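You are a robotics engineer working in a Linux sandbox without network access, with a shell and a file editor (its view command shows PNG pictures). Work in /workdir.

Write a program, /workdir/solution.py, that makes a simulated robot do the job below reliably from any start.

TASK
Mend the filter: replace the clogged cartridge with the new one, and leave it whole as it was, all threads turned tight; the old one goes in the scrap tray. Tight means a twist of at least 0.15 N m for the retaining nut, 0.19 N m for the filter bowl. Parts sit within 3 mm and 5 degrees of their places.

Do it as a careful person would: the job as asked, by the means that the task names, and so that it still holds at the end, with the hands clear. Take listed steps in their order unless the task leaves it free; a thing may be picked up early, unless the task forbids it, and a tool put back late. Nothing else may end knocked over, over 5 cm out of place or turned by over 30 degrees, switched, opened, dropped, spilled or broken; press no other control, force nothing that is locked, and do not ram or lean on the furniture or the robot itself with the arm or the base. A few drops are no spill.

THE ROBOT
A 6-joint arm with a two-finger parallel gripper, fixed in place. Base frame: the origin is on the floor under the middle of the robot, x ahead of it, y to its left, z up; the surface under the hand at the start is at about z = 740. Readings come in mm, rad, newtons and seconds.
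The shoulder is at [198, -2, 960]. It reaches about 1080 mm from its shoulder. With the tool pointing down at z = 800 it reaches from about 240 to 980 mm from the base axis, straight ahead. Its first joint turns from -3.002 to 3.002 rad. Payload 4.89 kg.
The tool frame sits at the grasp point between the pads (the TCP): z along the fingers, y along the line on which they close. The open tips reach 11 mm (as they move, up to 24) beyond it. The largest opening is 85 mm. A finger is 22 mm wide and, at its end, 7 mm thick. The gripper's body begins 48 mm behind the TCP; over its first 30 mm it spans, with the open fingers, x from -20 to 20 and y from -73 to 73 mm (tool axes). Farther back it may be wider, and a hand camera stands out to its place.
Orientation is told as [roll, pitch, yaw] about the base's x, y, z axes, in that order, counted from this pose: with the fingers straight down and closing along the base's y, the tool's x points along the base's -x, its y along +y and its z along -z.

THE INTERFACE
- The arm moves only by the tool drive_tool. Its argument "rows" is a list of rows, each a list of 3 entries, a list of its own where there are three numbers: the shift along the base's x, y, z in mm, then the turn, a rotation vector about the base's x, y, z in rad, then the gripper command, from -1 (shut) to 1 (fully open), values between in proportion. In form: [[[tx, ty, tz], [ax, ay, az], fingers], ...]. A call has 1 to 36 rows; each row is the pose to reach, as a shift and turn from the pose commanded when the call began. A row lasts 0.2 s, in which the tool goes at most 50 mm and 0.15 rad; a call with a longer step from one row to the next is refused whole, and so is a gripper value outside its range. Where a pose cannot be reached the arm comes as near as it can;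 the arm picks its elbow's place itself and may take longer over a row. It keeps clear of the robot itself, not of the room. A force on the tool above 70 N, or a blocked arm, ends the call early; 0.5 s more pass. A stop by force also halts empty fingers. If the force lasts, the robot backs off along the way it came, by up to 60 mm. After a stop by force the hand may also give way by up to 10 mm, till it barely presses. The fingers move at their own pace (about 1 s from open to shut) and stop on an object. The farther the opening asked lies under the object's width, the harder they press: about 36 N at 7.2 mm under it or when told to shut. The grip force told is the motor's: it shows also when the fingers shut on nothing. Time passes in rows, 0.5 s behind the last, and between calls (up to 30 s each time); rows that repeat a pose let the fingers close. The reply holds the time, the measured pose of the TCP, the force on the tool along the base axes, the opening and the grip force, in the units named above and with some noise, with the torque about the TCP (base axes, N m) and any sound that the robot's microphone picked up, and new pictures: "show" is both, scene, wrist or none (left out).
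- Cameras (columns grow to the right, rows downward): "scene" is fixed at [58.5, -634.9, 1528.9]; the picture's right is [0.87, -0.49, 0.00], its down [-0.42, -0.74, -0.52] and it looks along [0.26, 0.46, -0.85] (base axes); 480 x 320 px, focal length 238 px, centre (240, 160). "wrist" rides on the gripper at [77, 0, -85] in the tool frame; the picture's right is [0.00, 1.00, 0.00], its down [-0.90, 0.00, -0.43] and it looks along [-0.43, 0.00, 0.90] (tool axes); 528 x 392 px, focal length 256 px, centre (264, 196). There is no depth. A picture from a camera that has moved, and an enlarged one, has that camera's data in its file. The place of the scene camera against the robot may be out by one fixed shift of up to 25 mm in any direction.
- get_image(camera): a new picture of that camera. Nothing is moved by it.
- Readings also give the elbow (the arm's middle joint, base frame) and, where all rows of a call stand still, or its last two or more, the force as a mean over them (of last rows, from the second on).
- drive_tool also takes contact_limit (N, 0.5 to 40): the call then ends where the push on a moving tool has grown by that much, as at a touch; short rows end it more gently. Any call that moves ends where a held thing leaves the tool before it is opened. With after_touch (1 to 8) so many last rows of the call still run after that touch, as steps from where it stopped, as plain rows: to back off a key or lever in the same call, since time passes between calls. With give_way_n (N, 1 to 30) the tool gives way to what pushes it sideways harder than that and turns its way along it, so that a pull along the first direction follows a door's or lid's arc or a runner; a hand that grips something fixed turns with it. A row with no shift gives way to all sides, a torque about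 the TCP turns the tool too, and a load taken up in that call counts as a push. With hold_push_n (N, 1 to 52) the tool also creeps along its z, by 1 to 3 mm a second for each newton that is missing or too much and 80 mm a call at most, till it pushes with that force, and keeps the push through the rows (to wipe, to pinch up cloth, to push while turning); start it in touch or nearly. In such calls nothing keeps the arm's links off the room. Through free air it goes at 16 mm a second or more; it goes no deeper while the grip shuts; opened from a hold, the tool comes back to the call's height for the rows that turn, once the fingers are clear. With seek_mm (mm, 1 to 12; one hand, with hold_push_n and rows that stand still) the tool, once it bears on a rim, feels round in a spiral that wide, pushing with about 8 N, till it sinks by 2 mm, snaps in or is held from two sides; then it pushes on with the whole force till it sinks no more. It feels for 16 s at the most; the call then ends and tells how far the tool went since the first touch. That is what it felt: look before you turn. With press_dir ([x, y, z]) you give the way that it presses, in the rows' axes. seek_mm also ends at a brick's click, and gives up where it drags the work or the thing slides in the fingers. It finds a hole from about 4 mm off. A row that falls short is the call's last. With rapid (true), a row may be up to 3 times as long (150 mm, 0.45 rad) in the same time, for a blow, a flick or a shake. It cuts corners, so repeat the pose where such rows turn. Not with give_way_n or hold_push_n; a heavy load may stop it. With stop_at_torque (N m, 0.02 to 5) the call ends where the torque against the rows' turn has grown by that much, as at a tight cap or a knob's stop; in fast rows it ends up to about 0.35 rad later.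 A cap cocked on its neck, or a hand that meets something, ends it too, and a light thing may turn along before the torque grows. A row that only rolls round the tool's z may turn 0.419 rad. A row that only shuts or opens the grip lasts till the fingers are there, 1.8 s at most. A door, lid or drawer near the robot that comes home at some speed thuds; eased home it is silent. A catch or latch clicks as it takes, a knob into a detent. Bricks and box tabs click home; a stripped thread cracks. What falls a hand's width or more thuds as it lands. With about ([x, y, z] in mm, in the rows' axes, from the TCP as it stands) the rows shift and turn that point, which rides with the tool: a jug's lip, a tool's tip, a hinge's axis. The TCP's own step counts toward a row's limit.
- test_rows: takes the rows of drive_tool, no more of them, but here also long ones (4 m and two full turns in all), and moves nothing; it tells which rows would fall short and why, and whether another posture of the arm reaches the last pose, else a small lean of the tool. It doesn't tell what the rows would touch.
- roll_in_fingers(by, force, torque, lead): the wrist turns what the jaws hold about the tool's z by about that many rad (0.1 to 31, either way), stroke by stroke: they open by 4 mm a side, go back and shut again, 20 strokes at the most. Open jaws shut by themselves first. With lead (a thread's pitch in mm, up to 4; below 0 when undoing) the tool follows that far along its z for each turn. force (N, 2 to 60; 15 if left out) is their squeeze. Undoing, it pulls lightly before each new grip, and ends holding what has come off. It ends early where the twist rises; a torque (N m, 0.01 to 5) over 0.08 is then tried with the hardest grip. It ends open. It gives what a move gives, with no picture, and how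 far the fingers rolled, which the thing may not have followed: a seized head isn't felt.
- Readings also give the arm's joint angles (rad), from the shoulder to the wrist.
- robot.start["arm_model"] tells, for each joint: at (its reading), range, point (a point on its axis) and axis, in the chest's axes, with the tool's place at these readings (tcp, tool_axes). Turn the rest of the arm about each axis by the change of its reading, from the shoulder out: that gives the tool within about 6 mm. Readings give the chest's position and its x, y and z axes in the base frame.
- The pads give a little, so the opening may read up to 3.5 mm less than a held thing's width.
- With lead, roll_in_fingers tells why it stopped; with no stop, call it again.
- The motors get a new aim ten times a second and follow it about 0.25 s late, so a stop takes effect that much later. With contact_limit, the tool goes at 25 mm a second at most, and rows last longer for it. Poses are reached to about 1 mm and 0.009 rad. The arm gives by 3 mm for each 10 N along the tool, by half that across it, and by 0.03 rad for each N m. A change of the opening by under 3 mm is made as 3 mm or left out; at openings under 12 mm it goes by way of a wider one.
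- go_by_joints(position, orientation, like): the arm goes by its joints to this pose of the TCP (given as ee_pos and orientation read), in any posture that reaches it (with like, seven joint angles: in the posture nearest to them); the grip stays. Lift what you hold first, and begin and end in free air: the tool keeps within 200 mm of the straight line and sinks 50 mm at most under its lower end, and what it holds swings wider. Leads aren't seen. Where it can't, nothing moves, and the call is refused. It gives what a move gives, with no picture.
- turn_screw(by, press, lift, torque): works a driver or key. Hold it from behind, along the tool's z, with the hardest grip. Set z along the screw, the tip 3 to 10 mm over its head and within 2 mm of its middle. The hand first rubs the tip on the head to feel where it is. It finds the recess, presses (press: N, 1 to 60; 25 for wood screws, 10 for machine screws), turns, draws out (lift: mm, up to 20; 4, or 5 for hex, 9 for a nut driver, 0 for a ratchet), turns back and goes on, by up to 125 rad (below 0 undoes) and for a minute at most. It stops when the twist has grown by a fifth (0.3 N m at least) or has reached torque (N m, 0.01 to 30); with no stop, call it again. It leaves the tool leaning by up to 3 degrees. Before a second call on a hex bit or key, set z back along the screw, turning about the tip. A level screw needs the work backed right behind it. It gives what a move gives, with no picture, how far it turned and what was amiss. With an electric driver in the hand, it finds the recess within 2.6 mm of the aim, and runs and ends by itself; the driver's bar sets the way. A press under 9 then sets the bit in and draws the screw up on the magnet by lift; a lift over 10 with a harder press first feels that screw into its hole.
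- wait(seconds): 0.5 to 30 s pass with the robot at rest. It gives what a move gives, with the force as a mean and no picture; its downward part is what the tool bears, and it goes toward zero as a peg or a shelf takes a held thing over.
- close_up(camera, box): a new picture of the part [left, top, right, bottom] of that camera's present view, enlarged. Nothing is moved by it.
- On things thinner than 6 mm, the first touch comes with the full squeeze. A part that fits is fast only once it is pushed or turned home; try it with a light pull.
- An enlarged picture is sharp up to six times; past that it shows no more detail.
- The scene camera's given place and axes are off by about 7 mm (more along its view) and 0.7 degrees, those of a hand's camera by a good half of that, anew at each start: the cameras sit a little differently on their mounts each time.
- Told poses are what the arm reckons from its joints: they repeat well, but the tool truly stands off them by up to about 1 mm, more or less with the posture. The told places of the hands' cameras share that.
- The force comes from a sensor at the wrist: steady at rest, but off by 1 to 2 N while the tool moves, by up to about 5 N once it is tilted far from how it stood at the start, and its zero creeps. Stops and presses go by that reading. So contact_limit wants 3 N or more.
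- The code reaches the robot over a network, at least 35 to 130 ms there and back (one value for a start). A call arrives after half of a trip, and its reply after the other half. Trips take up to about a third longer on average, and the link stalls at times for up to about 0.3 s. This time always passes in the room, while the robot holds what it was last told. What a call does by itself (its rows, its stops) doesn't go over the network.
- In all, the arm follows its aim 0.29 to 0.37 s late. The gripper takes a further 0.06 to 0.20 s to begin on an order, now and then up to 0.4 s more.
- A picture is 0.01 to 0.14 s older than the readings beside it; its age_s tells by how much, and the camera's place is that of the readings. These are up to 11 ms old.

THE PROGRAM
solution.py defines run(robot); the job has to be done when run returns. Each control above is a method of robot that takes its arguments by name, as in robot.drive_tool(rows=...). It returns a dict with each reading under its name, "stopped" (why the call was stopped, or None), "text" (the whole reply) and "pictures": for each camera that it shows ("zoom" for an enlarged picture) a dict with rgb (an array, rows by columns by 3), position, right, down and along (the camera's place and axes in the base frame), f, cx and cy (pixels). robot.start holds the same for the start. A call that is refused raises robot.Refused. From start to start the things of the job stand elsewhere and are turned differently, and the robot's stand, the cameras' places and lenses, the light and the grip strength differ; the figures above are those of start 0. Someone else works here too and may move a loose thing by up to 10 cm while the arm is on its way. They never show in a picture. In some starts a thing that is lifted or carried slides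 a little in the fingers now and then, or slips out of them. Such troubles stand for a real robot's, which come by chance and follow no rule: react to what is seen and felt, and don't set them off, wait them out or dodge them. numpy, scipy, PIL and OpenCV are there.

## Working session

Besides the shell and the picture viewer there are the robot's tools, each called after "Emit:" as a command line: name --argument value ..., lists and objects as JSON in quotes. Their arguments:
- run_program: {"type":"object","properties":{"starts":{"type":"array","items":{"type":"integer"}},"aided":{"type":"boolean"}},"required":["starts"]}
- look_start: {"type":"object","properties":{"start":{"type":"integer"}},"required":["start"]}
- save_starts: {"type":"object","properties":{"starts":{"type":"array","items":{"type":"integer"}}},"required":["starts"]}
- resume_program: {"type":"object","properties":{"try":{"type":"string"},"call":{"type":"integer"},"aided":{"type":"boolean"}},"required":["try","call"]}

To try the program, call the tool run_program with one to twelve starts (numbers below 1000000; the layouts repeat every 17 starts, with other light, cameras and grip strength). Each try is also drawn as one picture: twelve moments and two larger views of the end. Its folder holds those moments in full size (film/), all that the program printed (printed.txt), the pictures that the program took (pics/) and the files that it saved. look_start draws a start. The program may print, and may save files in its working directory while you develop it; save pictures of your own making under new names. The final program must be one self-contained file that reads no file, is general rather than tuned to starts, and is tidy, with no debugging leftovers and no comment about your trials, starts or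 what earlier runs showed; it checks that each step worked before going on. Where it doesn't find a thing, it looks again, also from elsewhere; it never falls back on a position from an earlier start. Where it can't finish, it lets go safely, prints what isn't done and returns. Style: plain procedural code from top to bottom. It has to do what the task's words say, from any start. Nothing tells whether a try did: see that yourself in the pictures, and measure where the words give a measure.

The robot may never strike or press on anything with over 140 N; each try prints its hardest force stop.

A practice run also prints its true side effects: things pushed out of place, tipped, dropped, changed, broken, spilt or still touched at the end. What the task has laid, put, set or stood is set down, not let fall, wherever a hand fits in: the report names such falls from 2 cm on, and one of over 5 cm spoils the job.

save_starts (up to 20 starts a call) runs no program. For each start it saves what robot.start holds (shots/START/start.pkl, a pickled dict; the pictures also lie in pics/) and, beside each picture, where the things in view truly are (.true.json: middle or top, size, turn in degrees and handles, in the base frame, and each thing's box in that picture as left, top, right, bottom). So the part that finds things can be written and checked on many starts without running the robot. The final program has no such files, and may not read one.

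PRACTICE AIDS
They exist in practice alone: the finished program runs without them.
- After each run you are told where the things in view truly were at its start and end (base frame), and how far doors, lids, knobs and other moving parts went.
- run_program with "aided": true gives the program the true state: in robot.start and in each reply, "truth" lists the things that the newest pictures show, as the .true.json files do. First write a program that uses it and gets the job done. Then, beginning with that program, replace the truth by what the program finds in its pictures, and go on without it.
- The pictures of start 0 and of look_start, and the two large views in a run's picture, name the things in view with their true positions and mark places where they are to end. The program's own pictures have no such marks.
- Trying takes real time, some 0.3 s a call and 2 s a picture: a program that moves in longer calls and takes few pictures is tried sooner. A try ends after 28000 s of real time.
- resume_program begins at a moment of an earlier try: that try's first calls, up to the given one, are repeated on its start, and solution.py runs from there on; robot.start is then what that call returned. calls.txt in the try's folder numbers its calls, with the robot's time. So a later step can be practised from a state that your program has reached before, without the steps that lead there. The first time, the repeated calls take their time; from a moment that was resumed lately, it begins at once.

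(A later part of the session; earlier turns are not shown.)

```bash
cd /workdir; sed -n 780,1100p dev/src/main.py; cat dev/src/devtail.py dev/src/x_resume.py dev/src/x_drop.py
```

```text
    part = PARTS[name]
    foot, axis = world["loose"][name]
    steep, reach = axis[2] ** 2, part["grip"] - part["height"] / 2
    along = min(reach, 0.3 * part["height"])
    place = middle_of(name) + axis * axis[2] * along + UP * (steep * (reach - along) + (1 - steep) * max(26.5 - part["radius"], 6))
    across = [wrapped(bearing(axis) + half, bearing(place) - 0.2) for half in (0, np.pi)] if steep < 0.95 else None
    arm["opening"] = opening = 2 * part["radius"] + 18
    travel(place, roomiest_yaw(place, opening, name, across), max(safe_height(), place[2] - world["table"] + 45))
    touch = feel_down(place[2] - world["table"], step=6)
    if touch is not None and touch > place[2] - world["table"] + 12:
        raise Trouble(f"something is in the way of the {name}")
    if touch is not None:
        move(above(place, touch + 3))
    elif stands_on_table(name):
        offset = offset_from_grip(name)
        if offset is None or np.linalg.norm(offset) > 6:
            raise Trouble(f"the {name} is no longer where it was")
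        move(measured()[0][:3] * [1, 1, 0] + offset + place[2] * UP)
    close_on(name, arm["pose"][2] - world["table"] - underside(name, foot, axis))
    lift_off(name, 15)


def lower_and_let_go(expected):
    """Lowers the held part till it touches, with the TCP about this high. Returns whether it was set down."""
    touch = feel_down(expected + 12, step=6)
    if touch is None:
        touch = feel_down(expected - 20)
    if touch is not None and touch < expected + 20:
        let_go()
    rise()
    return not arm["holds"]


def park(name):
    """Sets the held part down on a free spot of the table."""
    tried = []
    for spot in free_spots(name):
        if len(tried) < 4 and all(apart(spot, other) > 70 for other in tried):
            tried.append(spot)
            travel(spot, roomiest_yaw(above(spot, arm["hang"]), arm["width"] + 16, name))
            if lower_and_let_go(arm["hang"]):
                world["loose"][name] = (above(spot, 0), UP)
                return
    raise Trouble(f"there is no free spot for the {name}")


def turn_over(name, yaw):
    """Grips a part with the hand leaning one way and sets it down with the hand leaning the other way.

    That is a quarter turn, which lays an inverted part on its side and stands a lying one up.
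    The flat baffle is turned further, till it tips onto its face.
    """
    part = PARTS[name]
    middle, ahead = middle_of(name), heading(yaw)
    first, last = leans(name)
    high = middle[2] - world["table"]
    high_after = part["radius"] if high == part["height"] / 2 else part["height"] / 2
    back = 10 if name == "baffle" else max(21 - high_after, 0)
    up = max(27.2 - high, high - 20)
    shift = Rotation.from_rotvec((last - first) * heading(yaw + np.pi / 2)).apply(up * UP - back * ahead)
    arm["opening"] = 2 * part["radius"] + 18
    travel(middle - back * ahead, yaw)
    move(tilt=first)
    if feel_down(high + up, step=4) is not None:
        move(arm["pose"][:3] + 3 * UP)
    if arm["pose"][2] > middle[2] + up + 8:
        raise Trouble(f"something is in the way of the {name}")
    close_on(name, high + up)
    lift_off(name, 15)
    move(above(middle + shift, 100))
    move(tilt=last)
    if lower_and_let_go(max(high_after + shift[2], 20)):
        world["loose"][name] = (above(middle, 0), UP)


def stand_up(name):
    """Finds a part and, if it has fallen, gets it to stand upright on the table again."""
    for _ in range(7):
        find(name)
        if stands_on_table(name):
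            return
        foot, axis = world["loose"][name]
        spot, yaw = turning_place(name)
        in_place = apart(middle_of(name), spot) < 25 and underside(name, foot, axis) < 3
        if in_place and axis[2] < -0.99:
            turn_over(name, yaw)
        elif in_place and axis @ heading(yaw) < -0.9 and name != "baffle":
            turn_over(name, wrapped(bearing(-axis), yaw))
        else:
            pick_up(name)
            travel(spot, yaw if axis @ heading(arm["pose"][3]) < 0.1 else wrapped(yaw + np.pi, bearing(spot) - 0.2))
            if lower_and_let_go(arm["hang"]):
                world["loose"][name] = (above(spot, 0), UP)
        free_hand()
    raise Trouble(f"the {name} does not stay upright")


# ---------------------------------------------------------------- threads

def stroke(name, lift, sense, turn=0.13, **limits):
    """Grips a threaded part that is `lift` over its seat and turns it once, following the thread.

    A sense of 1 undoes it and -1 does it up. Returns the angle turned and whether a limit ended the turn.
    """
    part = PARTS[name]
    usual = bearing(world["filter"])
    place = above(world["filter"], part["seat"] + lift + part["grip"])
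    move(place, usual - 1.35 * sense, 0.0)
    close_on(name, part["grip"])
    if sense < 0:
        move(place - 0.6 * UP)
    start = measured()[0][3]
    stopped = move(arm["pose"][:3] + UP * sense * part["pitch"] * 2.7 / (2 * np.pi), usual + 1.35 * sense, turn=turn, **limits)
    return abs(measured()[0][3] - start), stopped


def unscrew(name, lift):
    """Turns a part till a light pull lifts it. It is then left in the fingers."""
    part = PARTS[name]
    for _ in range(int(2 * np.pi * part["thread"] / part["pitch"] / 2.7) + 9):
        angle, _ = stroke(name, lift, 1)
        lift = min(lift + angle * part["pitch"] / (2 * np.pi), part["thread"])
        place, before = arm["pose"][:3], measured()[0][2]
        move(place + 4 * UP)
        if measured()[0][2] - before > 2.2:
            return
        move(place)
        let_go(12)
    raise Trouble(f"the {name} does not come off its thread")


def screw_down(name, lift):
    """Turns a part down till the twist holds on a fresh grip too, then gives it a last snug turn."""
    part = PARTS[name]
    per_rad = part["pitch"] / (2 * np.pi)
    check, final = part["tight"]
    stopped = False
    for _ in range(int(part["thread"] / per_rad / 2.7) + 9):
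        slowly = stopped or lift < 4.5 * per_rad
        held_before = stopped
        angle, stopped = stroke(name, max(lift, 0), -1, 0.05 if slowly else 0.13, stop_at_torque=check)
        let_go(12)
        lift -= angle * per_rad
        if held_before and stopped and angle < 0.4:
            stroke(name, max(lift, 0), -1, 0.04, stop_at_torque=final)
            let_go(12)
            return
    raise Trouble(f"the {name} does not get tight")


# ---------------------------------------------------------------- the job

def take_off(name, lift):
    """Grips a part on the filter, frees it and lifts it clear."""
    part = PARTS[name]
    arm["opening"] = 2 * part["radius"] + 14
    travel(world["filter"])
    if feel_down(part["seat"] + lift + part["grip"], step=5) is not None:
        raise Trouble(f"something is in the way of the {name}")
    if part["thread"]:
        unscrew(name, lift)
    else:
        close_on(name, part["grip"])
    lift_off(name, 38 if name == "guard" else 12)
    move(above(world["filter"], safe_height()), step=5)


def put_on(name):
    """Lowers the held part onto the filter till it bears on its seat or its thread, and lets go of it there."""
    part = PARTS[name]
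    rest = part["seat"] + part["grip"] + (1.5 if name == "guard" else part["thread"])
    travel(world["filter"])
    offset = offset_from_grip(name)
    if offset is None or np.linalg.norm(offset) > 3:
        raise Trouble(f"the {name} has shifted in the fingers")
    move(above(world["filter"] - offset, safe_height()))
    touch = feel_down(rest + 8, force=6, step=4)
    if touch is None:
        touch = feel_down(rest - 7, force=6)
    if touch is not None and touch > rest + 1.5:
        touch = seek()
    if touch is None or touch > rest + 3:
        raise Trouble(f"the {name} did not go onto the filter")
    let_go(12)
    world["fitted"].add(name)


def snap_guard():
    """Presses the guard home, and feels whether it then sits as low as it did at first."""
    for force in (24, 30, 32):
        travel(world["filter"])
        touch_guard(force)
        if touch_guard(4) < 0.6:
            return
    raise Trouble("the guard does not snap home")


def view_of_tray():
    """Looks at the tray from over it, finding it again if it has been moved."""
    view = look_from(world["tray"].mean(0), 215)
    if see_tray(view):
        return view
    find_tray()
    return look_from(world["tray"].mean(0), 215)


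def scrap(name):
    """Sets the held cartridge down in the middle of the tray."""
    view_of_tray()
    spot = world["tray"].mean(0)
    travel(spot, roomiest_yaw(above(spot, 4 + arm["hang"]), arm["width"] + 16, name))
    if not lower_and_let_go(4 + arm["hang"]):
        raise Trouble("something is in the way in the tray")
    world["loose"][name] = (above(spot, 0), UP)


def in_tray(name):
    """Looks whether a part is inside the tray's rim."""
    view = view_of_tray()
    points = [unproject(view, pixel, 20) for pixel in patches(view, name, name + " in the tray")]
    return any(cv2.pointPolygonTest(world["tray"], tuple(point[:2]), True) > 8 for point in points)


def strip(name):
    """One try at getting a part off the filter: onto the table, or into the tray if it is the old cartridge."""
    lift = None if name in world["loose"] else height_on_filter(name)
    if lift is not None:
        take_off(name, float(np.clip(lift, 0, PARTS[name]["thread"])))
    world["fitted"].discard(name)
    if name != "old cartridge":
        free_hand()
        stand_up(name)
    elif arm["holds"] or not in_tray(name):
        if not arm["holds"]:
            find(name)
            pick_up(name)
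        scrap(name)
        if not in_tray(name):
            raise Trouble("the old cartridge is not in the tray")


def build(name):
    """One try at getting a part from the table onto its seat, and tight if it has a thread."""
    part = PARTS[name]
    lift = None if name in world["loose"] else height_on_filter(name)
    if lift is None:
        world["fitted"].discard(name)
        stand_up(name)
        pick_up(name)
        put_on(name)
        lift = part["thread"]
    world["fitted"].add(name)
    if part["thread"]:
        screw_down(name, float(np.clip(lift, 0, part["thread"])))
    if name == "guard":
        snap_guard()
    lift = height_on_filter(name)
    if lift is None or lift > 2.8:
        raise Trouble(f"the {name} is not on its seat")


def free_hand():
    """Leaves a held part on the filter if it is still on there, or else stands it on the table."""
    if arm["holds"] in world["fitted"]:
        let_go(12)
    rise()
    if arm["holds"]:
        park(arm["holds"])


def keep_trying(step, name):
    world["failures"] = 0
    while True:
        try:
            free_hand()
            return step(name)
        except Trouble as trouble:
            world["failures"] += 1
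            if world["failures"] > 8:
                raise
            print(f"Trying again: {trouble}.")


def withdraw():
    """Sets down whatever is still held and takes the hand well clear."""
    if arm["holds"] and arm["holds"] not in world["fitted"]:
        feel_down(20, step=3)
    if arm["holds"]:
        let_go(12)
    travel(arm["pose"][:3], height=300)


def run(robot):
    arm.update(robot=robot, reading=robot.start, pose=np.zeros(5), opening=85, holds=None)
    arm["pose"], arm["axes"] = measured()
    lens = view_of(robot.start["pictures"]["wrist"], np.zeros(6))
    arm["lens"] = dict(lens, eye=(lens["eye"] - arm["pose"][:3]) @ arm["axes"], axes=arm["axes"].T @ lens["axes"])
    world.clear()
    world.update(table=ROUGH_TABLE, correction=np.zeros(6), grey=np.full(3, 110.0), loose={},
                 fitted={"guard", "bowl", "nut", "baffle", "old cartridge"})
    to_do = [(strip, name) for name in ("guard", "bowl", "nut", "baffle", "old cartridge")]
    to_do += [(build, name) for name in ("new cartridge", "baffle", "nut", "bowl", "guard")]
    try:
        pictures = find_filter()
        measure_filter()
        world["lost at"] = world["filter"]
        map_table(pictures)
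        while to_do:
            keep_trying(*to_do[0])
            to_do.pop(0)
        print("The filter has its new cartridge and is whole and tight; the old one is in the tray.")
    except (Trouble, robot.Refused) as trouble:
        left = ", ".join(f"{'taking off' if step is strip else 'fitting'} the {name}" for step, name in to_do)
        print(f"Stopped because {trouble}. Not done: {left}.")
    withdraw()


# ======== development only ========
import pickle, time, traceback
LOG = open('log.txt', 'w')
def log(*a): print(*a, file=LOG, flush=True)
np.set_printoptions(precision=2, suppress=True, linewidth=200)
TRUE = {'guard': 'bowl guard', 'bowl': 'filter bowl', 'nut': 'retaining nut', 'baffle': 'baffle', 'old cartridge': 'clogged cartridge', 'new cartridge': 'cartridge'}
DEV = dict(n=0, depth=0, truth={})
class Spy:
    def __init__(s, r): s.r = r; s.start = r.start; s.Refused = r.Refused
    def __getattr__(s, k):
        f = getattr(s.r, k)
        def g(**kw):
            r = f(**kw); DEV['n'] += 1
            pad = f"{DEV['n']:4d} " + '  ' * DEV['depth']
            if r.get('pictures'):
                pic = list(r['pictures'].values())[0]
                pickle.dump(dict(pic=pic, truth=r.get('truth'), world={a: b for a, b in world.items() if a not in ('cells', 'clutter')},
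                                 r={a: b for a, b in arm['reading'].items() if a != 'pictures'}, holds=arm['holds']), open(f"p{DEV['n']:04d}.pkl", 'wb'))
                log(pad + k, kw.get('box', ''))
            elif 'ee_pos' in r:
                rows = kw.get('rows', [])
                log(pad + f"{k[:5]} n{len(rows)} t{r['time']} p{r['ee_pos']} o{r['orientation']} F{r['force']} Tz{r['ft_torque'][2]} w{r['grip_width']} g{r['grasp_force']}",
                    {a: b for a, b in kw.items() if a != 'rows'} or '', (r['stopped'] or '')[:70], [l for l in r['text'].split('\n') if 'sound' in l or 'hear' in l] or '')
            for t in r.get('truth') or []:
                if 'centre' in t:
                    key = (tuple(t['centre']), t['tilt'])
                    held = arm['holds'] and TRUE[arm['holds']] == t['name']
                    if held and 'ee_pos' in arm['reading']:
                        rr = r if 'ee_pos' in r else arm['reading']
                        A = Rotation.from_euler('xyz', rr['orientation']).as_matrix() @ FINGERS_DOWN
                        rel = (np.array(t['centre']) - rr['ee_pos']) @ A
                        p = PARTS[arm['holds']]; rel[2] -= p['grip'] - p['height'] / 2
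                        if abs(rel).max() > 1.8 or t['tilt'] > 1: log(pad + '   HELD', t['name'], rel, 'tilt', t['tilt'])
                    elif DEV['truth'].get(t['name']) != key:
                        log(pad + '   TRUTH', t['name'], t['centre'], 'yaw', t['yaw'], 'tilt', t['tilt'])
                    DEV['truth'][t['name']] = key
            return r
        return g
def short(v):
    if isinstance(v, dict): return 'view'
    if isinstance(v, (list, tuple)): return '(' + ','.join(short(x) for x in v[:4]) + ')'
    if isinstance(v, (float, np.floating)): return f'{v:.2f}'
    return str(v)[:60]
def traced(name, quiet=False):
    f = globals()[name]
    def g(*a, **kw):
        pad = '     ' + '  ' * DEV['depth']
        if not quiet: log(pad + '> ' + name, ' '.join(short(x) for x in a))
        DEV['depth'] += 1
        try: r = f(*a, **kw)
        except Exception as e:
            log(pad + '! ' + name, repr(e)); raise
        finally: DEV['depth'] -= 1
        if r is not None: log(pad + '< ' + name, short(a[1]) if name == 'fit' else '', short(r))
        if name == 'solve_camera': log(pad + 'CAL', world['filter'], world['correction'][:3], np.degrees(world['correction'][3:]))
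        if name == 'map_table': pickle.dump(world, open('world.pkl', 'wb'))
        return r
    globals()[name] = g
for _n in ('find_filter survey measure_filter solve_camera map_table find examine resting_pose find_tray height_on_filter offset_from_grip pick_up set_down park '
           'stand_up turn_over turning_place lower_and_let_go seek snap_guard touch_guard free_hand quarter_turn stroke unscrew screw_down take_off put_on scrap in_tray strip build withdraw').split():
    if _n in globals(): traced(_n)
for _n in 'fit guard_sightings see_tray shows_colour roomiest_yaw feel_down'.split():
    if _n in globals(): traced(_n, True)
_run = run
def run(robot):
    t0 = time.process_time()
    try: _run(Spy(robot))
    except Exception: print(traceback.format_exc()[-1200:])
    print('calls', DEV['n'], 'cpu', round(time.process_time() - t0))

import glob
def restore(robot, run, call):
    arm.update(robot=robot, reading=robot.start, pose=np.zeros(5), opening=85, holds=None)
    arm["pose"][3] = bearing(robot.start['ee_pos'])
    arm["pose"], arm["axes"] = measured()
    fs = sorted(glob.glob(f'/workdir/runs/{run}/p0*.pkl'))
    D = [pickle.load(open(f, 'rb')) for f in fs if int(f[-8:-4]) <= call]
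    world.update(D[-1]['world']); world['failures'] = 0
    d = D[0]; A = Rotation.from_euler('xyz', d['r']['orientation']).as_matrix() @ FINGERS_DOWN
    lens = view_of(d['pic'], np.zeros(6))
    arm["lens"] = dict(lens, eye=(lens["eye"] - d['r']['ee_pos']) @ A, axes=A.T @ lens["axes"])
    global find
    f, find = find, lambda *a: None
    tray = world['tray']; map_table([d['pic'] for d in D[:4]]); find = f; world['tray'] = tray
def truth_of(name):
    for t in arm['robot'].get_image(camera='wrist')['truth']:
        if t['name'] == TRUE[name]: return f"{np.round(np.array(t['centre']) - above(world['filter'], 0))} tilt {t['tilt']}"
def drop(name, dx, dy, height=None, tilt=0.0):
    stand_up(name); pick_up(name)
    a = bearing(world['filter'])
    travel(world['filter'] + dx * heading(a) + dy * heading(a + np.pi / 2), a + (1.5 if tilt else 0))
    move(tilt=tilt)
    if height: move(above(arm['pose'], height))
    let_go(); world['lost at'] = arm['pose'][:3]; rise()
    travel(world['lost at'], height=250)
    print('drop', name, dx, dy, tilt, '->', truth_of(name), end=' ')
    n = DEV['n']
    try:
        keep_trying(stand_up, name); print('| up', truth_of(name), DEV['n'] - n)
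    except Trouble as t:
        print('| FAIL', t, truth_of(name)); return False
    return True
def _run(robot):
    restore(robot, '021_start14', 225)
    print(robot.test_rows(rows=[[[0,0,50],[0,0,0],1]])['text'], '||', robot.test_rows(rows=[[[0,0,50],[0,0,0],1],[[0,-900,50],[0,0,0],1]])['text'])
    drop('new cartridge', -260, 40, 60, 1.0)
    drop('nut', -260, 40, 60, 1.1)
    drop('guard', -260, 40, 100, 0.9)
    drop('bowl', -260, 40, 100, 0.9)
```

```bash
cd /workdir; ls runs/022_start14 | head -20; cat runs/022_start14/printed.txt | head -60; grep -v "^ *[0-9]* *drive" runs/022_start14/log.txt | head -150 | cut -c1-200
```

```text
calls.txt
film
film.png
log.txt
p0004.pkl
p0005.pkl
p0009.pkl
p0020.pkl
p0022.pkl
p0024.pkl
p0025.pkl
p0026.pkl
p0041.pkl
p0042.pkl
p0043.pkl
p0059.pkl
p0060.pkl
p0061.pkl
p0077.pkl
p0078.pkl
every row is in reach || would fall short: row 2 (row 2: joint 3 at its end (1 is at the shoulder); short by 801.0 mm and 0.0 rad; no clear posture reaches the last pose from here)
drop new cartridge -260 40 1.0 -> [-79. 174.  13.] tilt 90 Trying again: the new cartridge does not stay upright.
Trying again: the new cartridge does not stay upright.
Trying again: the new cartridge does not stay upright.
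Trying again: the new cartridge does not stay upright.
Trying again: the new cartridge does not stay upright.
| up None 724
drop nut -260 40 1.1 -> None Trying again: the fingers did not close on the nut.
Trying again: the nut is nowhere to be seen.
Trying again: the nut is nowhere to be seen.
| up None 233
drop guard -260 40 0.9 -> None Trying again: the guard is nowhere to be seen.
Trying again: the guard is nowhere to be seen.
Trying again: the guard is nowhere to be seen.
Trying again: the guard is nowhere to be seen.
Trying again: the guard is nowhere to be seen.
Trying again: the guard is nowhere to be seen.
Trying again: the guard is nowhere to be seen.
Trying again: the guard is nowhere to be seen.
| FAIL the guard is nowhere to be seen None
drop bowl -260 40 0.9 -> None | up None 41
calls 1283 cpu 658
     > map_table (view,view,view,view)
       < see_tray  True
   1    TRUTH cartridge [348.0, -585.0, 757.0] yaw 100.0 tilt 0
   1    TRUTH baffle [400.0, -680.0, 745.0] yaw 173.0 tilt 0
   1    TRUTH bowl guard [441.0, -581.0, 786.0] yaw -179.0 tilt 0
   1    TRUTH clogged cartridge [276.0, -750.0, 761.0] yaw 164.0 tilt 0
   1    TRUTH scrap tray [276.0, -750.0, 752.0] yaw -155.0 tilt 0
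   1    TRUTH leaflet [527.0, -970.0, 873.0] yaw 179.0 tilt 0
     > stand_up new cartridge
       > find new cartridge
         > examine new cartridge [ 347.78 -584.58  757.7 ]
   4       get_image 
   4          TRUTH retaining nut [480.0, -460.0, 748.0] yaw 122.0 tilt 0
   4          TRUTH filter bowl [560.0, -560.0, 790.0] yaw -40.0 tilt 0
           > resting_pose view [270.39 164.07] new cartridge
   5         close_up [225, 131, 318, 200]
             < fit new cartridge (0.98,[ 347.81 -584.81  740.7 ],[0. 0. 1.])
             < shows_colour  True
           < resting_pose  ([ 347.81 -584.81  740.7 ],[0. 0. 1.])
         < examine  True
     > pick_up new cartridge
       < roomiest_yaw  -0.63
       > offset_from_grip new cartridge
   9     close_up [200, 198, 358, 315]
         < fit new cartridge (0.81,[ 347.32 -584.25  740.9 ],[-0.  0.  1.])
       < offset_from_grip  [-0.37  1.02 -0.  ]
  11      TRUTH cartridge [349.0, -585.0, 757.0] yaw 100.0 tilt 0
  12      HELD cartridge [-2.23  0.07  1.31] tilt 0
  13    HELD cartridge [-1.98  0.26  0.71] tilt 0
  14    HELD cartridge [-1.94  0.12  1.1 ] tilt 0
  15    HELD cartridge [-2.64 -0.04  0.82] tilt 57
  16    HELD cartridge [-1.82  0.41  1.36] tilt 57
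  17    TRUTH cartridge [436.0, -521.0, 754.0] yaw 136.0 tilt 90
  18    TRUTH cartridge [440.0, -525.0, 754.0] yaw 136.0 tilt 90
  20 get_image 
     > free_hand 
     > stand_up new cartridge
       > find new cartridge
  22     get_image 
         > examine new cartridge [ 438.59 -523.85  754.  ]
  24       get_image 
           > resting_pose view [270.42 160.02] new cartridge
  25         close_up [225, 126, 318, 195]
             < fit new cartridge (0.23,[ 437.59 -516.95  740.7 ],[0. 0. 1.])
  26         close_up [214, 118, 329, 203]
             < fit new cartridge (0.99,[ 427.7  -536.76  754.  ],[0.69 0.72 0.  ])
             < shows_colour  True
             < fit new cartridge (0.99,[ 427.71 -536.76  754.  ],[0.69 0.72 0.  ])
             < fit new cartridge (0.99,[ 427.7  -536.76  754.  ],[0.69 0.72 0.  ])
             < fit new cartridge (0.99,[ 427.7  -536.76  754.  ],[0.69 0.72 0.  ])
             < fit new cartridge (0.33,[ 452.11 -543.26  754.  ],[-0.71  0.7   0.  ])
             < fit new cartridge (0.32,[ 452.15 -543.22  754.  ],[-0.72  0.7   0.  ])
             < fit new cartridge (1.00,[ 451.18 -512.16  754.  ],[-0.69 -0.72  0.  ])
             < shows_colour  True
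             < fit new cartridge (1.00,[ 451.18 -512.17  754.  ],[-0.69 -0.72  0.  ])
             < fit new cartridge (1.00,[ 451.18 -512.17  754.  ],[-0.69 -0.72  0.  ])
             < fit new cartridge (1.00,[ 451.18 -512.16  754.  ],[-0.69 -0.72  0.  ])
             < fit new cartridge (0.31,[ 427.75 -519.4   754.  ],[ 0.72 -0.69  0.  ])
             < fit new cartridge (0.30,[ 427.75 -519.4   754.  ],[ 0.72 -0.69  0.  ])
           < resting_pose  ([ 451.18 -512.16  754.  ],[-0.69 -0.72  0.  ])
         < examine  True
       > turning_place new cartridge
       < turning_place  ([ 289.46 -544.45  765.7 ],0.47)
       > pick_up new cartridge
         < roomiest_yaw  -2.33
  29          TRUTH bowl guard [440.0, -581.0, 786.0] yaw -179.0 tilt 0
  31        TRUTH cartridge [439.0, -525.0, 753.0] yaw 136.0 tilt 90
  32        HELD cartridge [-0.5   0.03 -6.7 ] tilt 90
  33      HELD cartridge [-0.29  0.11 -7.4 ] tilt 90
  34      HELD cartridge [-0.43 -0.16 -6.7 ] tilt 90
       > lower_and_let_go 26.50
  35          HELD cartridge [-0.07 -0.64 -6.7 ] tilt 90
  36          HELD cartridge [-0.11 -0.56 -6.7 ] tilt 90
  37          HELD cartridge [-0.3   0.25 -7.  ] tilt 90
         < feel_down  26.30
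       < lower_and_let_go  True
       > free_hand 
       > find new cartridge
         > examine new cartridge [ 289.46 -544.45  757.7 ]
  41       get_image 
           > resting_pose view [269.9  159.96] new cartridge
  42         close_up [224, 126, 317, 195]
             < fit new cartridge (0.27,[ 289.57 -535.91  740.7 ],[0. 0. 1.])
  43         close_up [213, 118, 328, 203]
             < fit new cartridge (1.00,[ 273.11 -551.61  754.  ],[0.89 0.46 0.  ])
             < shows_colour  True
             < fit new cartridge (1.00,[ 273.09 -551.59  754.  ],[0.89 0.46 0.  ])
             < fit new cartridge (1.00,[ 273.09 -551.6   754.  ],[0.89 0.46 0.  ])
             < fit new cartridge (0.36,[ 302.94 -560.95  754.  ],[-0.48  0.88  0.  ])
             < fit new cartridge (0.38,[ 303.05 -561.05  754.  ],[-0.48  0.88  0.  ])
             < fit new cartridge (1.00,[ 303.33 -536.05  754.  ],[-0.89 -0.46  0.  ])
             < fit new cartridge (1.00,[ 303.33 -536.05  754.  ],[-0.89 -0.46  0.  ])
             < fit new cartridge (1.00,[ 303.33 -536.05  754.  ],[-0.89 -0.46  0.  ])
             < fit new cartridge (1.00,[ 303.33 -536.05  754.  ],[-0.89 -0.46  0.  ])
             < fit new cartridge (0.32,[ 286.68 -531.12  754.  ],[ 0.48 -0.88  0.  ])
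             < fit new cartridge (0.32,[ 286.71 -531.1   754.  ],[ 0.47 -0.88  0.  ])
             < fit new cartridge (1.00,[ 273.09 -551.6   754.  ],[0.89 0.46 0.  ])
           < resting_pose  ([ 273.11 -551.61  754.  ],[0.89 0.46 0.  ])
         < examine  True
       > turning_place new cartridge
       < turning_place  ([ 289.46 -544.45  765.7 ],0.47)
       > pick_up new cartridge
         < roomiest_yaw  0.48
  48        TRUTH cartridge [288.0, -544.0, 753.0] yaw 117.0 tilt 90
  49        HELD cartridge [ 0.33  0.15 -6.4 ] tilt 90
  50      HELD cartridge [-0.16  0.02 -7.2 ] tilt 90
  51      HELD cartridge [-0.3  -0.67 -6.9 ] tilt 90
  52      HELD cartridge [-0.21 -0.54 -6.8 ] tilt 90
       > lower_and_let_go 26.50
  53          HELD cartridge [-0.07 -0.58 -7.2 ] tilt 90
  54          HELD cartridge [-0.07 -0.58 -7.2 ] tilt 90
  55          HELD cartridge [-0.57  0.18 -6.8 ] tilt 90
         < feel_down  26.50
  56        TRUTH cartridge [289.0, -544.0, 753.0] yaw -63.0 tilt 90
       < lower_and_let_go  True
       > free_hand 
       > find new cartridge
         > examine new cartridge [ 289.46 -544.45  757.7 ]
  59       get_image 
           > resting_pose view [269.78 159.99] new cartridge
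  60         close_up [224, 126, 317, 195]
             < fit new cartridge (0.28,[ 289.7  -535.89  740.7 ],[0. 0. 1.])
  61         close_up [213, 118, 328, 203]
             < fit new cartridge (1.00,[ 273.07 -551.46  754.  ],[0.89 0.45 0.  ])
             < shows_colour  True
             < fit new cartridge (1.00,[ 273.07 -551.46  754.  ],[0.89 0.45 0.  ])
             < fit new cartridge (1.00,[ 273.07 -551.46  754.  ],[0.89 0.45 0.  ])
             < fit new cartridge (0.32,[ 303.04 -560.96  754.  ],[-0.48  0.88  0.  ])
             < fit new cartridge (0.32,[ 303.04 -560.96  754.  ],[-0.48  0.88  0.  ])
             < fit new cartridge (1.00,[ 303.36 -536.03  754.  ],[-0.89 -0.45  0.  ])
             < fit new cartridge (1.00,[ 303.36 -536.03  754.  ],[-0.89 -0.45  0.  ])
             < fit new cartridge (1.00,[ 303.36 -536.04  754.  ],[-0.89 -0.45  0.  ])
             < fit new cartridge (1.00,[ 303.36 -536.04  754.  ],[-0.89 -0.45  0.  ])
             < fit new cartridge (0.34,[ 286.59 -531.2   754.  ],[ 0.48 -0.88  0.  ])
             < fit new cartridge (0.33,[ 286.56 -531.21  754.  ],[ 0.48 -0.88  0.  ])
             < fit new cartridge (1.00,[ 273.07 -551.47  754.  ],[0.89 0.45 0.  ])
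           < resting_pose  ([ 273.07 -551.46  754.  ],[0.89 0.45 0.  ])
         < examine  True
       > turning_place new cartridge
       < turning_place  ([ 289.46 -544.45  765.7 ],0.47)
       > pick_up new cartridge
         < roomiest_yaw  0.47
  67        HELD cartridge [-0.7  -0.49 -6.6 ] tilt 90
  68      HELD cartridge [-0.97  0.04 -6.5 ] tilt 90
  69      HELD cartridge [-0.34  0.64 -6.2 ] tilt 90
  70      HELD cartridge [ 0.15 -0.13 -6.2 ] tilt 90
       > lower_and_let_go 26.50
  71          HELD cartridge [-0.3   0.09 -6.  ] tilt 90
  72          HELD cartridge [-0.3   0.09 -6.  ] tilt 90
  73          HELD cartridge [-0.16 -0.18 -6.5 ] tilt 90
```

View /workdir/runs/022_start14/film.png

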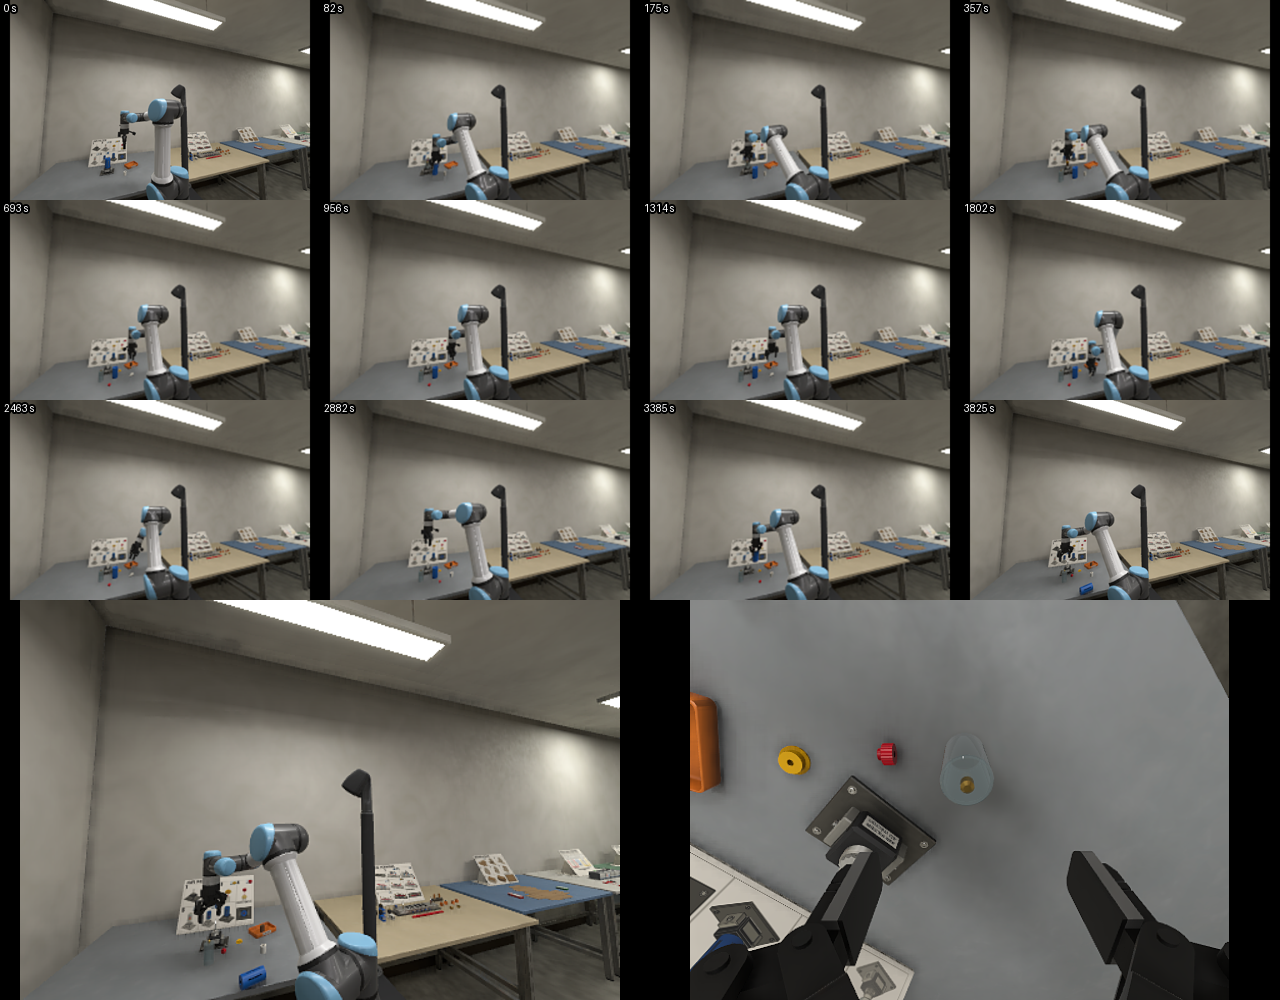

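```bash
cd /workdir; grep -n "stand_up\|! " runs/022_start14/log.txt | cut -c1-150 | head -70; grep -n "turn_over" runs/022_start14/log.txt
```

```text
9:     > stand_up new cartridge
51:     > stand_up new cartridge
416:     ! stand_up Trouble('the new cartridge does not stay upright')
418:     > stand_up new cartridge
785:     ! stand_up Trouble('the new cartridge does not stay upright')
787:     > stand_up new cartridge
1151:     ! stand_up Trouble('the new cartridge does not stay upright')
1153:     > stand_up new cartridge
1519:     ! stand_up Trouble('the new cartridge does not stay upright')
1521:     > stand_up new cartridge
1887:     ! stand_up Trouble('the new cartridge does not stay upright')
1889:     > stand_up new cartridge
2158:     > stand_up nut
2191:     > stand_up nut
2358:       ! pick_up Trouble('the fingers did not close on the nut')
2359:     ! stand_up Trouble('the fingers did not close on the nut')
2362:     > stand_up nut
3126:       ! find Trouble('the nut is nowhere to be seen')
3127:     ! stand_up Trouble('the nut is nowhere to be seen')
3129:     > stand_up nut
3718:       ! find Trouble('the nut is nowhere to be seen')
3719:     ! stand_up Trouble('the nut is nowhere to be seen')
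3721:     > stand_up nut
4149:     > stand_up guard
4181:     > stand_up guard
4227:       ! find Trouble('the guard is nowhere to be seen')
4228:     ! stand_up Trouble('the guard is nowhere to be seen')
4230:     > stand_up guard
4276:       ! find Trouble('the guard is nowhere to be seen')
4277:     ! stand_up Trouble('the guard is nowhere to be seen')
4279:     > stand_up guard
4301:       ! find Trouble('the guard is nowhere to be seen')
4302:     ! stand_up Trouble('the guard is nowhere to be seen')
4304:     > stand_up guard
4350:       ! find Trouble('the guard is nowhere to be seen')
4351:     ! stand_up Trouble('the guard is nowhere to be seen')
4353:     > stand_up guard
4398:       ! find Trouble('the guard is nowhere to be seen')
4399:     ! stand_up Trouble('the guard is nowhere to be seen')
4401:     > stand_up guard
4446:       ! find Trouble('the guard is nowhere to be seen')
4447:     ! stand_up Trouble('the guard is nowhere to be seen')
4449:     > stand_up guard
4495:       ! find Trouble('the guard is nowhere to be seen')
4496:     ! stand_up Trouble('the guard is nowhere to be seen')
4498:     > stand_up guard
4543:       ! find Trouble('the guard is nowhere to be seen')
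4544:     ! stand_up Trouble('the guard is nowhere to be seen')
4546:     > stand_up guard
4592:       ! find Trouble('the guard is nowhere to be seen')
4593:     ! stand_up Trouble('the guard is nowhere to be seen')
4595:     > stand_up bowl
4626:     > stand_up bowl
2124:       > turn_over new cartridge 0.47
4119:       > turn_over nut -2.91
4726:       > turn_over bowl 0.11
```

```bash
cd /workdir; sed -n 2120,2362p runs/022_start14/log.txt | grep -v "< fit" | cut -c1-190
```

```text
           < resting_pose  ([ 304.05 -535.73  754.  ],[-0.89 -0.45  0.  ])
         < examine  True
       > turning_place new cartridge
       < turning_place  ([ 289.46 -544.45  765.7 ],0.47)
       > turn_over new cartridge 0.47
 729     drive n14 t2460.9 p[284.5, -544.6, 915.8] o[-0.002, 0.0, 0.471] F[0.1, 1.6, -1.2] Tz0.01 w45.1 g0.0   
 730     drive n7 t2463.1 p[284.9, -545.2, 915.7] o[-0.002, -0.524, 0.475] F[2.3, 1.6, -0.7] Tz-0.01 w45.1 g0.1   
 731       drive n24 t2468.6 p[284.4, -544.9, 819.6] o[-0.002, -0.524, 0.475] F[1.5, 0.8, -0.5] Tz0.04 w45.1 g0.0 {'contact_limit': 4}  
 732       drive n15 t2472.4 p[284.9, -545.0, 768.0] o[-0.002, -0.524, 0.475] F[1.7, 1.3, -0.5] Tz0.02 w45.1 g0.0 {'contact_limit': 4}  
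 733     drive n3 t2474.4 p[284.9, -545.0, 768.1] o[-0.002, -0.524, 0.475] F[1.8, 1.2, -0.7] Tz0.02 w25.9 g32.3   
 733        TRUTH cartridge [289.0, -543.0, 753.0] yaw 117.0 tilt 90
 734     drive n11 t2477.4 p[285.0, -544.6, 784.2] o[-0.002, -0.524, 0.475] F[1.2, 1.6, -0.2] Tz-0.05 w25.9 g31.8 {'contact_limit': 15}  
 734        HELD cartridge [ 3.89 -0.38 -5.69] tilt 90
 735     drive n4 t2479.0 p[301.2, -536.5, 840.5] o[-0.002, -0.524, 0.475] F[1.4, 2.1, -1.1] Tz-0.09 w25.9 g31.6   
 735        HELD cartridge [ 3.34  0.51 -6.18] tilt 90
 736     drive n15 t2482.8 p[300.9, -537.0, 840.2] o[0.009, 1.048, 0.48] F[-3.5, 2.0, -1.5] Tz0.44 w25.9 g32.0   
 736        HELD cartridge [ 3.69 -0.39 -6.19] tilt 180
         > lower_and_let_go 21.00
 737         drive n14 t2486.6 p[300.7, -536.5, 773.5] o[0.009, 1.047, 0.478] F[-4.1, 2.0, -1.0] Tz0.48 w25.9 g31.8 {'contact_limit': 4}  
 737            HELD cartridge [ 3.24 -0.06 -6.4 ] tilt 180
 738         drive n19 t2489.1 p[300.5, -536.5, 761.4] o[0.007, 1.047, 0.478] F[-4.0, 1.6, -0.2] Tz0.47 w25.9 g32.2 {'contact_limit': 4} stopped in row 9: the force on the tool changed by as
 738            HELD cartridge [ 3.68  0.33 -5.83] tilt 180
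           < feel_down  20.70
 739       drive n3 t2490.9 p[300.5, -536.5, 761.4] o[0.007, 1.047, 0.478] F[-4.1, 2.0, -1.5] Tz0.47 w42.1 g0.1   
 740       drive n7 t2493.1 p[301.0, -536.8, 915.9] o[0.007, 1.047, 0.478] F[-3.7, 2.2, -1.7] Tz0.44 w42.4 g0.0   
         < lower_and_let_go  True
       > free_hand 
       > find new cartridge
         > examine new cartridge [ 288.89 -543.43  757.7 ]
 741       drive n22 t2498.2 p[288.8, -542.6, 916.1] o[-0.004, 0.0, -1.084] F[-0.2, 1.6, -0.8] Tz0.03 w85.3 g0.1   
 742       get_image 
           > resting_pose view [268.91 162.7 ] new cartridge
 743         close_up [224, 129, 316, 198]
             < shows_colour  True
           < resting_pose  ([ 286.87 -542.57  740.7 ],[0. 0. 1.])
         < examine  True
 744 get_image 
     > stand_up nut
       > find nut
         > examine nut [ 479.65 -459.62  749.2 ]
 745       drive n8 t2501.3 p[479.4, -459.0, 915.6] o[-0.002, 0.002, -0.763] F[-0.3, 1.4, -1.0] Tz0.02 w85.3 g0.0   
 746       get_image 
           > resting_pose view [269.91 161.72] nut
 747         close_up [226, 129, 317, 197]
             < shows_colour  True
           < resting_pose  ([ 479.81 -459.6   740.7 ],[0. 0. 1.])
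         < examine  True
     > pick_up nut
       < roomiest_yaw  -0.76
 748   drive n3 t2503.9 p[479.3, -459.0, 915.7] o[-0.002, 0.002, -0.763] F[-0.3, 1.2, -0.7] Tz0.01 w40.8 g0.1   
 749     drive n24 t2510.4 p[479.6, -459.6, 773.7] o[-0.002, 0.002, -0.763] F[-0.2, 0.8, -0.3] Tz0.03 w40.8 g0.0 {'contact_limit': 4}  
 750     drive n3 t2511.8 p[479.4, -459.5, 767.4] o[0.0, 0.002, -0.763] F[-0.4, 1.1, -0.8] Tz0.03 w40.8 g0.0 {'contact_limit': 4}  
       > offset_from_grip nut
 751     close_up [215, 209, 343, 304]
       < offset_from_grip  [-0.33  0.7   0.  ]
 752   drive n3 t2513.6 p[478.7, -458.0, 767.6] o[-0.002, 0.002, -0.763] F[-0.3, 0.9, -0.9] Tz0.03 w40.8 g0.0   
 753   drive n3 t2515.4 p[478.7, -458.0, 767.6] o[-0.002, 0.002, -0.763] F[-0.3, 0.9, -0.9] Tz0.03 w22.4 g32.6   
 754   drive n11 t2518.4 p[478.8, -458.3, 783.2] o[-0.002, 0.002, -0.763] F[0.3, 1.0, -1.8] Tz0.02 w22.4 g32.0 {'contact_limit': 15}  
 755 drive n11 t2521.3 p[478.6, -458.2, 916.0] o[-0.002, 0.002, -0.763] F[-0.3, 0.6, -0.9] Tz0.0 w21.9 g31.1   
 756 drive n13 t2524.7 p[396.7, -466.6, 916.2] o[0.004, 0.002, 0.566] F[0.2, 1.3, -1.0] Tz0.02 w21.9 g31.7   
 757 drive n11 t2527.7 p[396.6, -466.5, 916.2] o[0.0, 1.103, 0.566] F[-3.9, 1.9, -2.1] Tz0.49 w21.9 g31.4   
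 758 drive n6 t2529.7 p[396.0, -466.6, 800.8] o[0.0, 1.103, 0.566] F[-4.0, 2.3, -1.5] Tz0.54 w21.9 g31.5   
 759 drive n3 t2531.5 p[396.0, -466.6, 800.8] o[0.0, 1.103, 0.566] F[-4.0, 2.2, -1.6] Tz0.52 w38.1 g0.2   
 760 drive n6 t2533.5 p[396.3, -466.3, 915.9] o[0.0, 1.099, 0.569] F[-4.1, 2.4, -1.9] Tz0.55 w38.1 g0.0   
 761 drive n22 t2538.6 p[396.6, -466.3, 990.9] o[0.002, 0.002, -0.864] F[-0.3, 1.1, -0.8] Tz0.01 w38.1 g0.0   
 762 get_image 
     > free_hand 
     > stand_up nut
       > find nut
 763     drive n5 t2540.5 p[395.6, -466.2, 1100.5] o[0.001, -0.002, -0.864] F[-0.3, 0.6, -1.4] Tz0.0 w85.3 g0.1   
 764     get_image 
         > examine nut [ 391.55 -456.29  752.  ]
 765       drive n7 t2542.8 p[391.8, -455.2, 915.9] o[0.001, -0.002, -0.864] F[-0.1, 0.9, -0.6] Tz0.03 w85.3 g0.0   
 766       get_image 
           > resting_pose view [269.2  160.39] nut
 767         close_up [225, 127, 316, 195]
 768         close_up [225, 127, 316, 195]
             < shows_colour  True
           < resting_pose  ([ 399.35 -459.44  740.11],[-0.6   0.22  0.77])
         < examine  True
       > turning_place nut
       < turning_place  ([ 394.46 -474.45  765.7 ],-2.93)
       > pick_up nut
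         < roomiest_yaw  -0.35
 770     drive n6 t2562.8 p[391.5, -456.2, 915.8] o[0.002, -0.001, -0.354] F[-0.3, 1.3, -0.4] Tz0.03 w40.5 g0.1   
 771       drive n24 t2569.2 p[391.9, -456.4, 775.3] o[0.002, -0.001, -0.354] F[-0.1, 1.1, 0.1] Tz0.03 w40.5 g0.1 {'contact_limit': 4}  
 772       drive n4 t2570.9 p[391.9, -456.5, 763.4] o[0.002, -0.001, -0.354] F[-0.1, 1.6, -0.5] Tz0.04 w40.5 g0.0 {'contact_limit': 4}  
 773     drive n3 t2572.9 p[391.8, -456.6, 764.2] o[0.0, 0.0, -0.354] F[-0.6, 0.3, 1.2] Tz0.03 w22.7 g31.7   
 774     drive n11 t2575.9 p[391.8, -455.8, 779.8] o[0.002, -0.001, -0.354] F[0.1, 1.4, -1.0] Tz0.01 w22.7 g31.6 {'contact_limit': 15}  
 775   drive n12 t2579.0 p[391.9, -455.9, 917.4] o[0.002, -0.001, -0.354] F[-0.4, 1.4, -1.0] Tz0.01 w22.7 g31.8   
 776   drive n22 t2584.2 p[394.3, -473.8, 917.0] o[-0.002, 0.0, -2.922] F[0.0, 1.5, -0.7] Tz0.03 w22.7 g31.6   
       > lower_and_let_go 27.56
 777       drive n24 t2590.7 p[394.6, -474.2, 780.3] o[-0.002, 0.0, -2.922] F[0.1, 0.9, 0.1] Tz0.04 w22.7 g31.8 {'contact_limit': 4}  
 778       drive n1 t2591.7 p[394.6, -474.2, 780.4] o[-0.002, 0.0, -2.922] F[0.2, 1.0, 0.0] Tz0.04 w22.7 g31.5 {'contact_limit': 4}  
 779       drive n19 t2594.5 p[393.8, -474.0, 764.0] o[-0.002, 0.0, -2.922] F[-0.3, 1.3, -0.5] Tz0.02 w22.7 g31.9 {'contact_limit': 4} stopped in row 11: the force on the tool changed by as 
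         < feel_down  23.30
 780     drive n3 t2596.3 p[393.8, -474.0, 764.0] o[-0.002, 0.0, -2.922] F[-0.1, 1.3, -0.5] Tz0.02 w38.3 g0.1   
 781     drive n7 t2598.6 p[394.0, -474.0, 915.9] o[-0.002, 0.0, -2.922] F[-0.6, 1.0, -1.2] Tz-0.01 w38.3 g0.1   
       < lower_and_let_go  True
       > free_hand 
       > find nut
         > examine nut [ 394.46 -474.45  749.2 ]
 782       drive n18 t2603.0 p[394.1, -473.8, 915.7] o[0.0, 0.0, -0.876] F[-0.2, 1.6, -0.8] Tz0.02 w85.3 g0.1   
 783       get_image 
           > resting_pose view [269.08 159.19] nut
 784         close_up [224, 126, 316, 194]
 785         close_up [224, 126, 316, 194]
             < shows_colour  True
             < shows_colour  True
             < shows_colour  True
             < shows_colour  True
           < resting_pose  ([ 393.07 -474.37  747.92],[-0.16  0.2   0.97])
         < examine  True
       > turning_place nut
       < turning_place  ([ 394.46 -474.45  765.7 ],-2.93)
       > pick_up nut
         < roomiest_yaw  -0.88
 787     drive n3 t2623.6 p[391.1, -471.2, 915.6] o[0.0, 0.0, -0.876] F[0.0, 1.4, -0.7] Tz0.01 w40.8 g0.0   
 788       drive n24 t2630.2 p[390.6, -471.1, 773.7] o[0.002, 0.0, -0.876] F[0.1, 1.3, -0.8] Tz0.02 w40.8 g0.1 {'contact_limit': 4}  
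 789       drive n2 t2631.4 p[390.6, -471.1, 773.7] o[0.002, 0.0, -0.876] F[-0.1, 1.2, -0.7] Tz0.02 w40.8 g0.0 {'contact_limit': 4}  
 790     drive n3 t2633.3 p[391.9, -471.4, 777.7] o[0.003, -0.005, -0.876] F[1.0, 2.7, 8.5] Tz0.01 w15.7 g31.6   
 791     drive n3 t2636.5 p[392.5, -471.2, 780.2] o[0.005, -0.005, -0.874] F[-0.1, 0.7, -0.6] Tz0.01 w40.8 g0.0   
       ! pick_up Trouble('the fingers did not close on the nut')
     ! stand_up Trouble('the fingers did not close on the nut')
     > free_hand 
 792   drive n6 t2638.5 p[389.1, -471.4, 909.8] o[0.0, 0.003, -0.875] F[-0.9, 1.3, -0.5] Tz0.0 w40.8 g0.1   
     > stand_up nut
```

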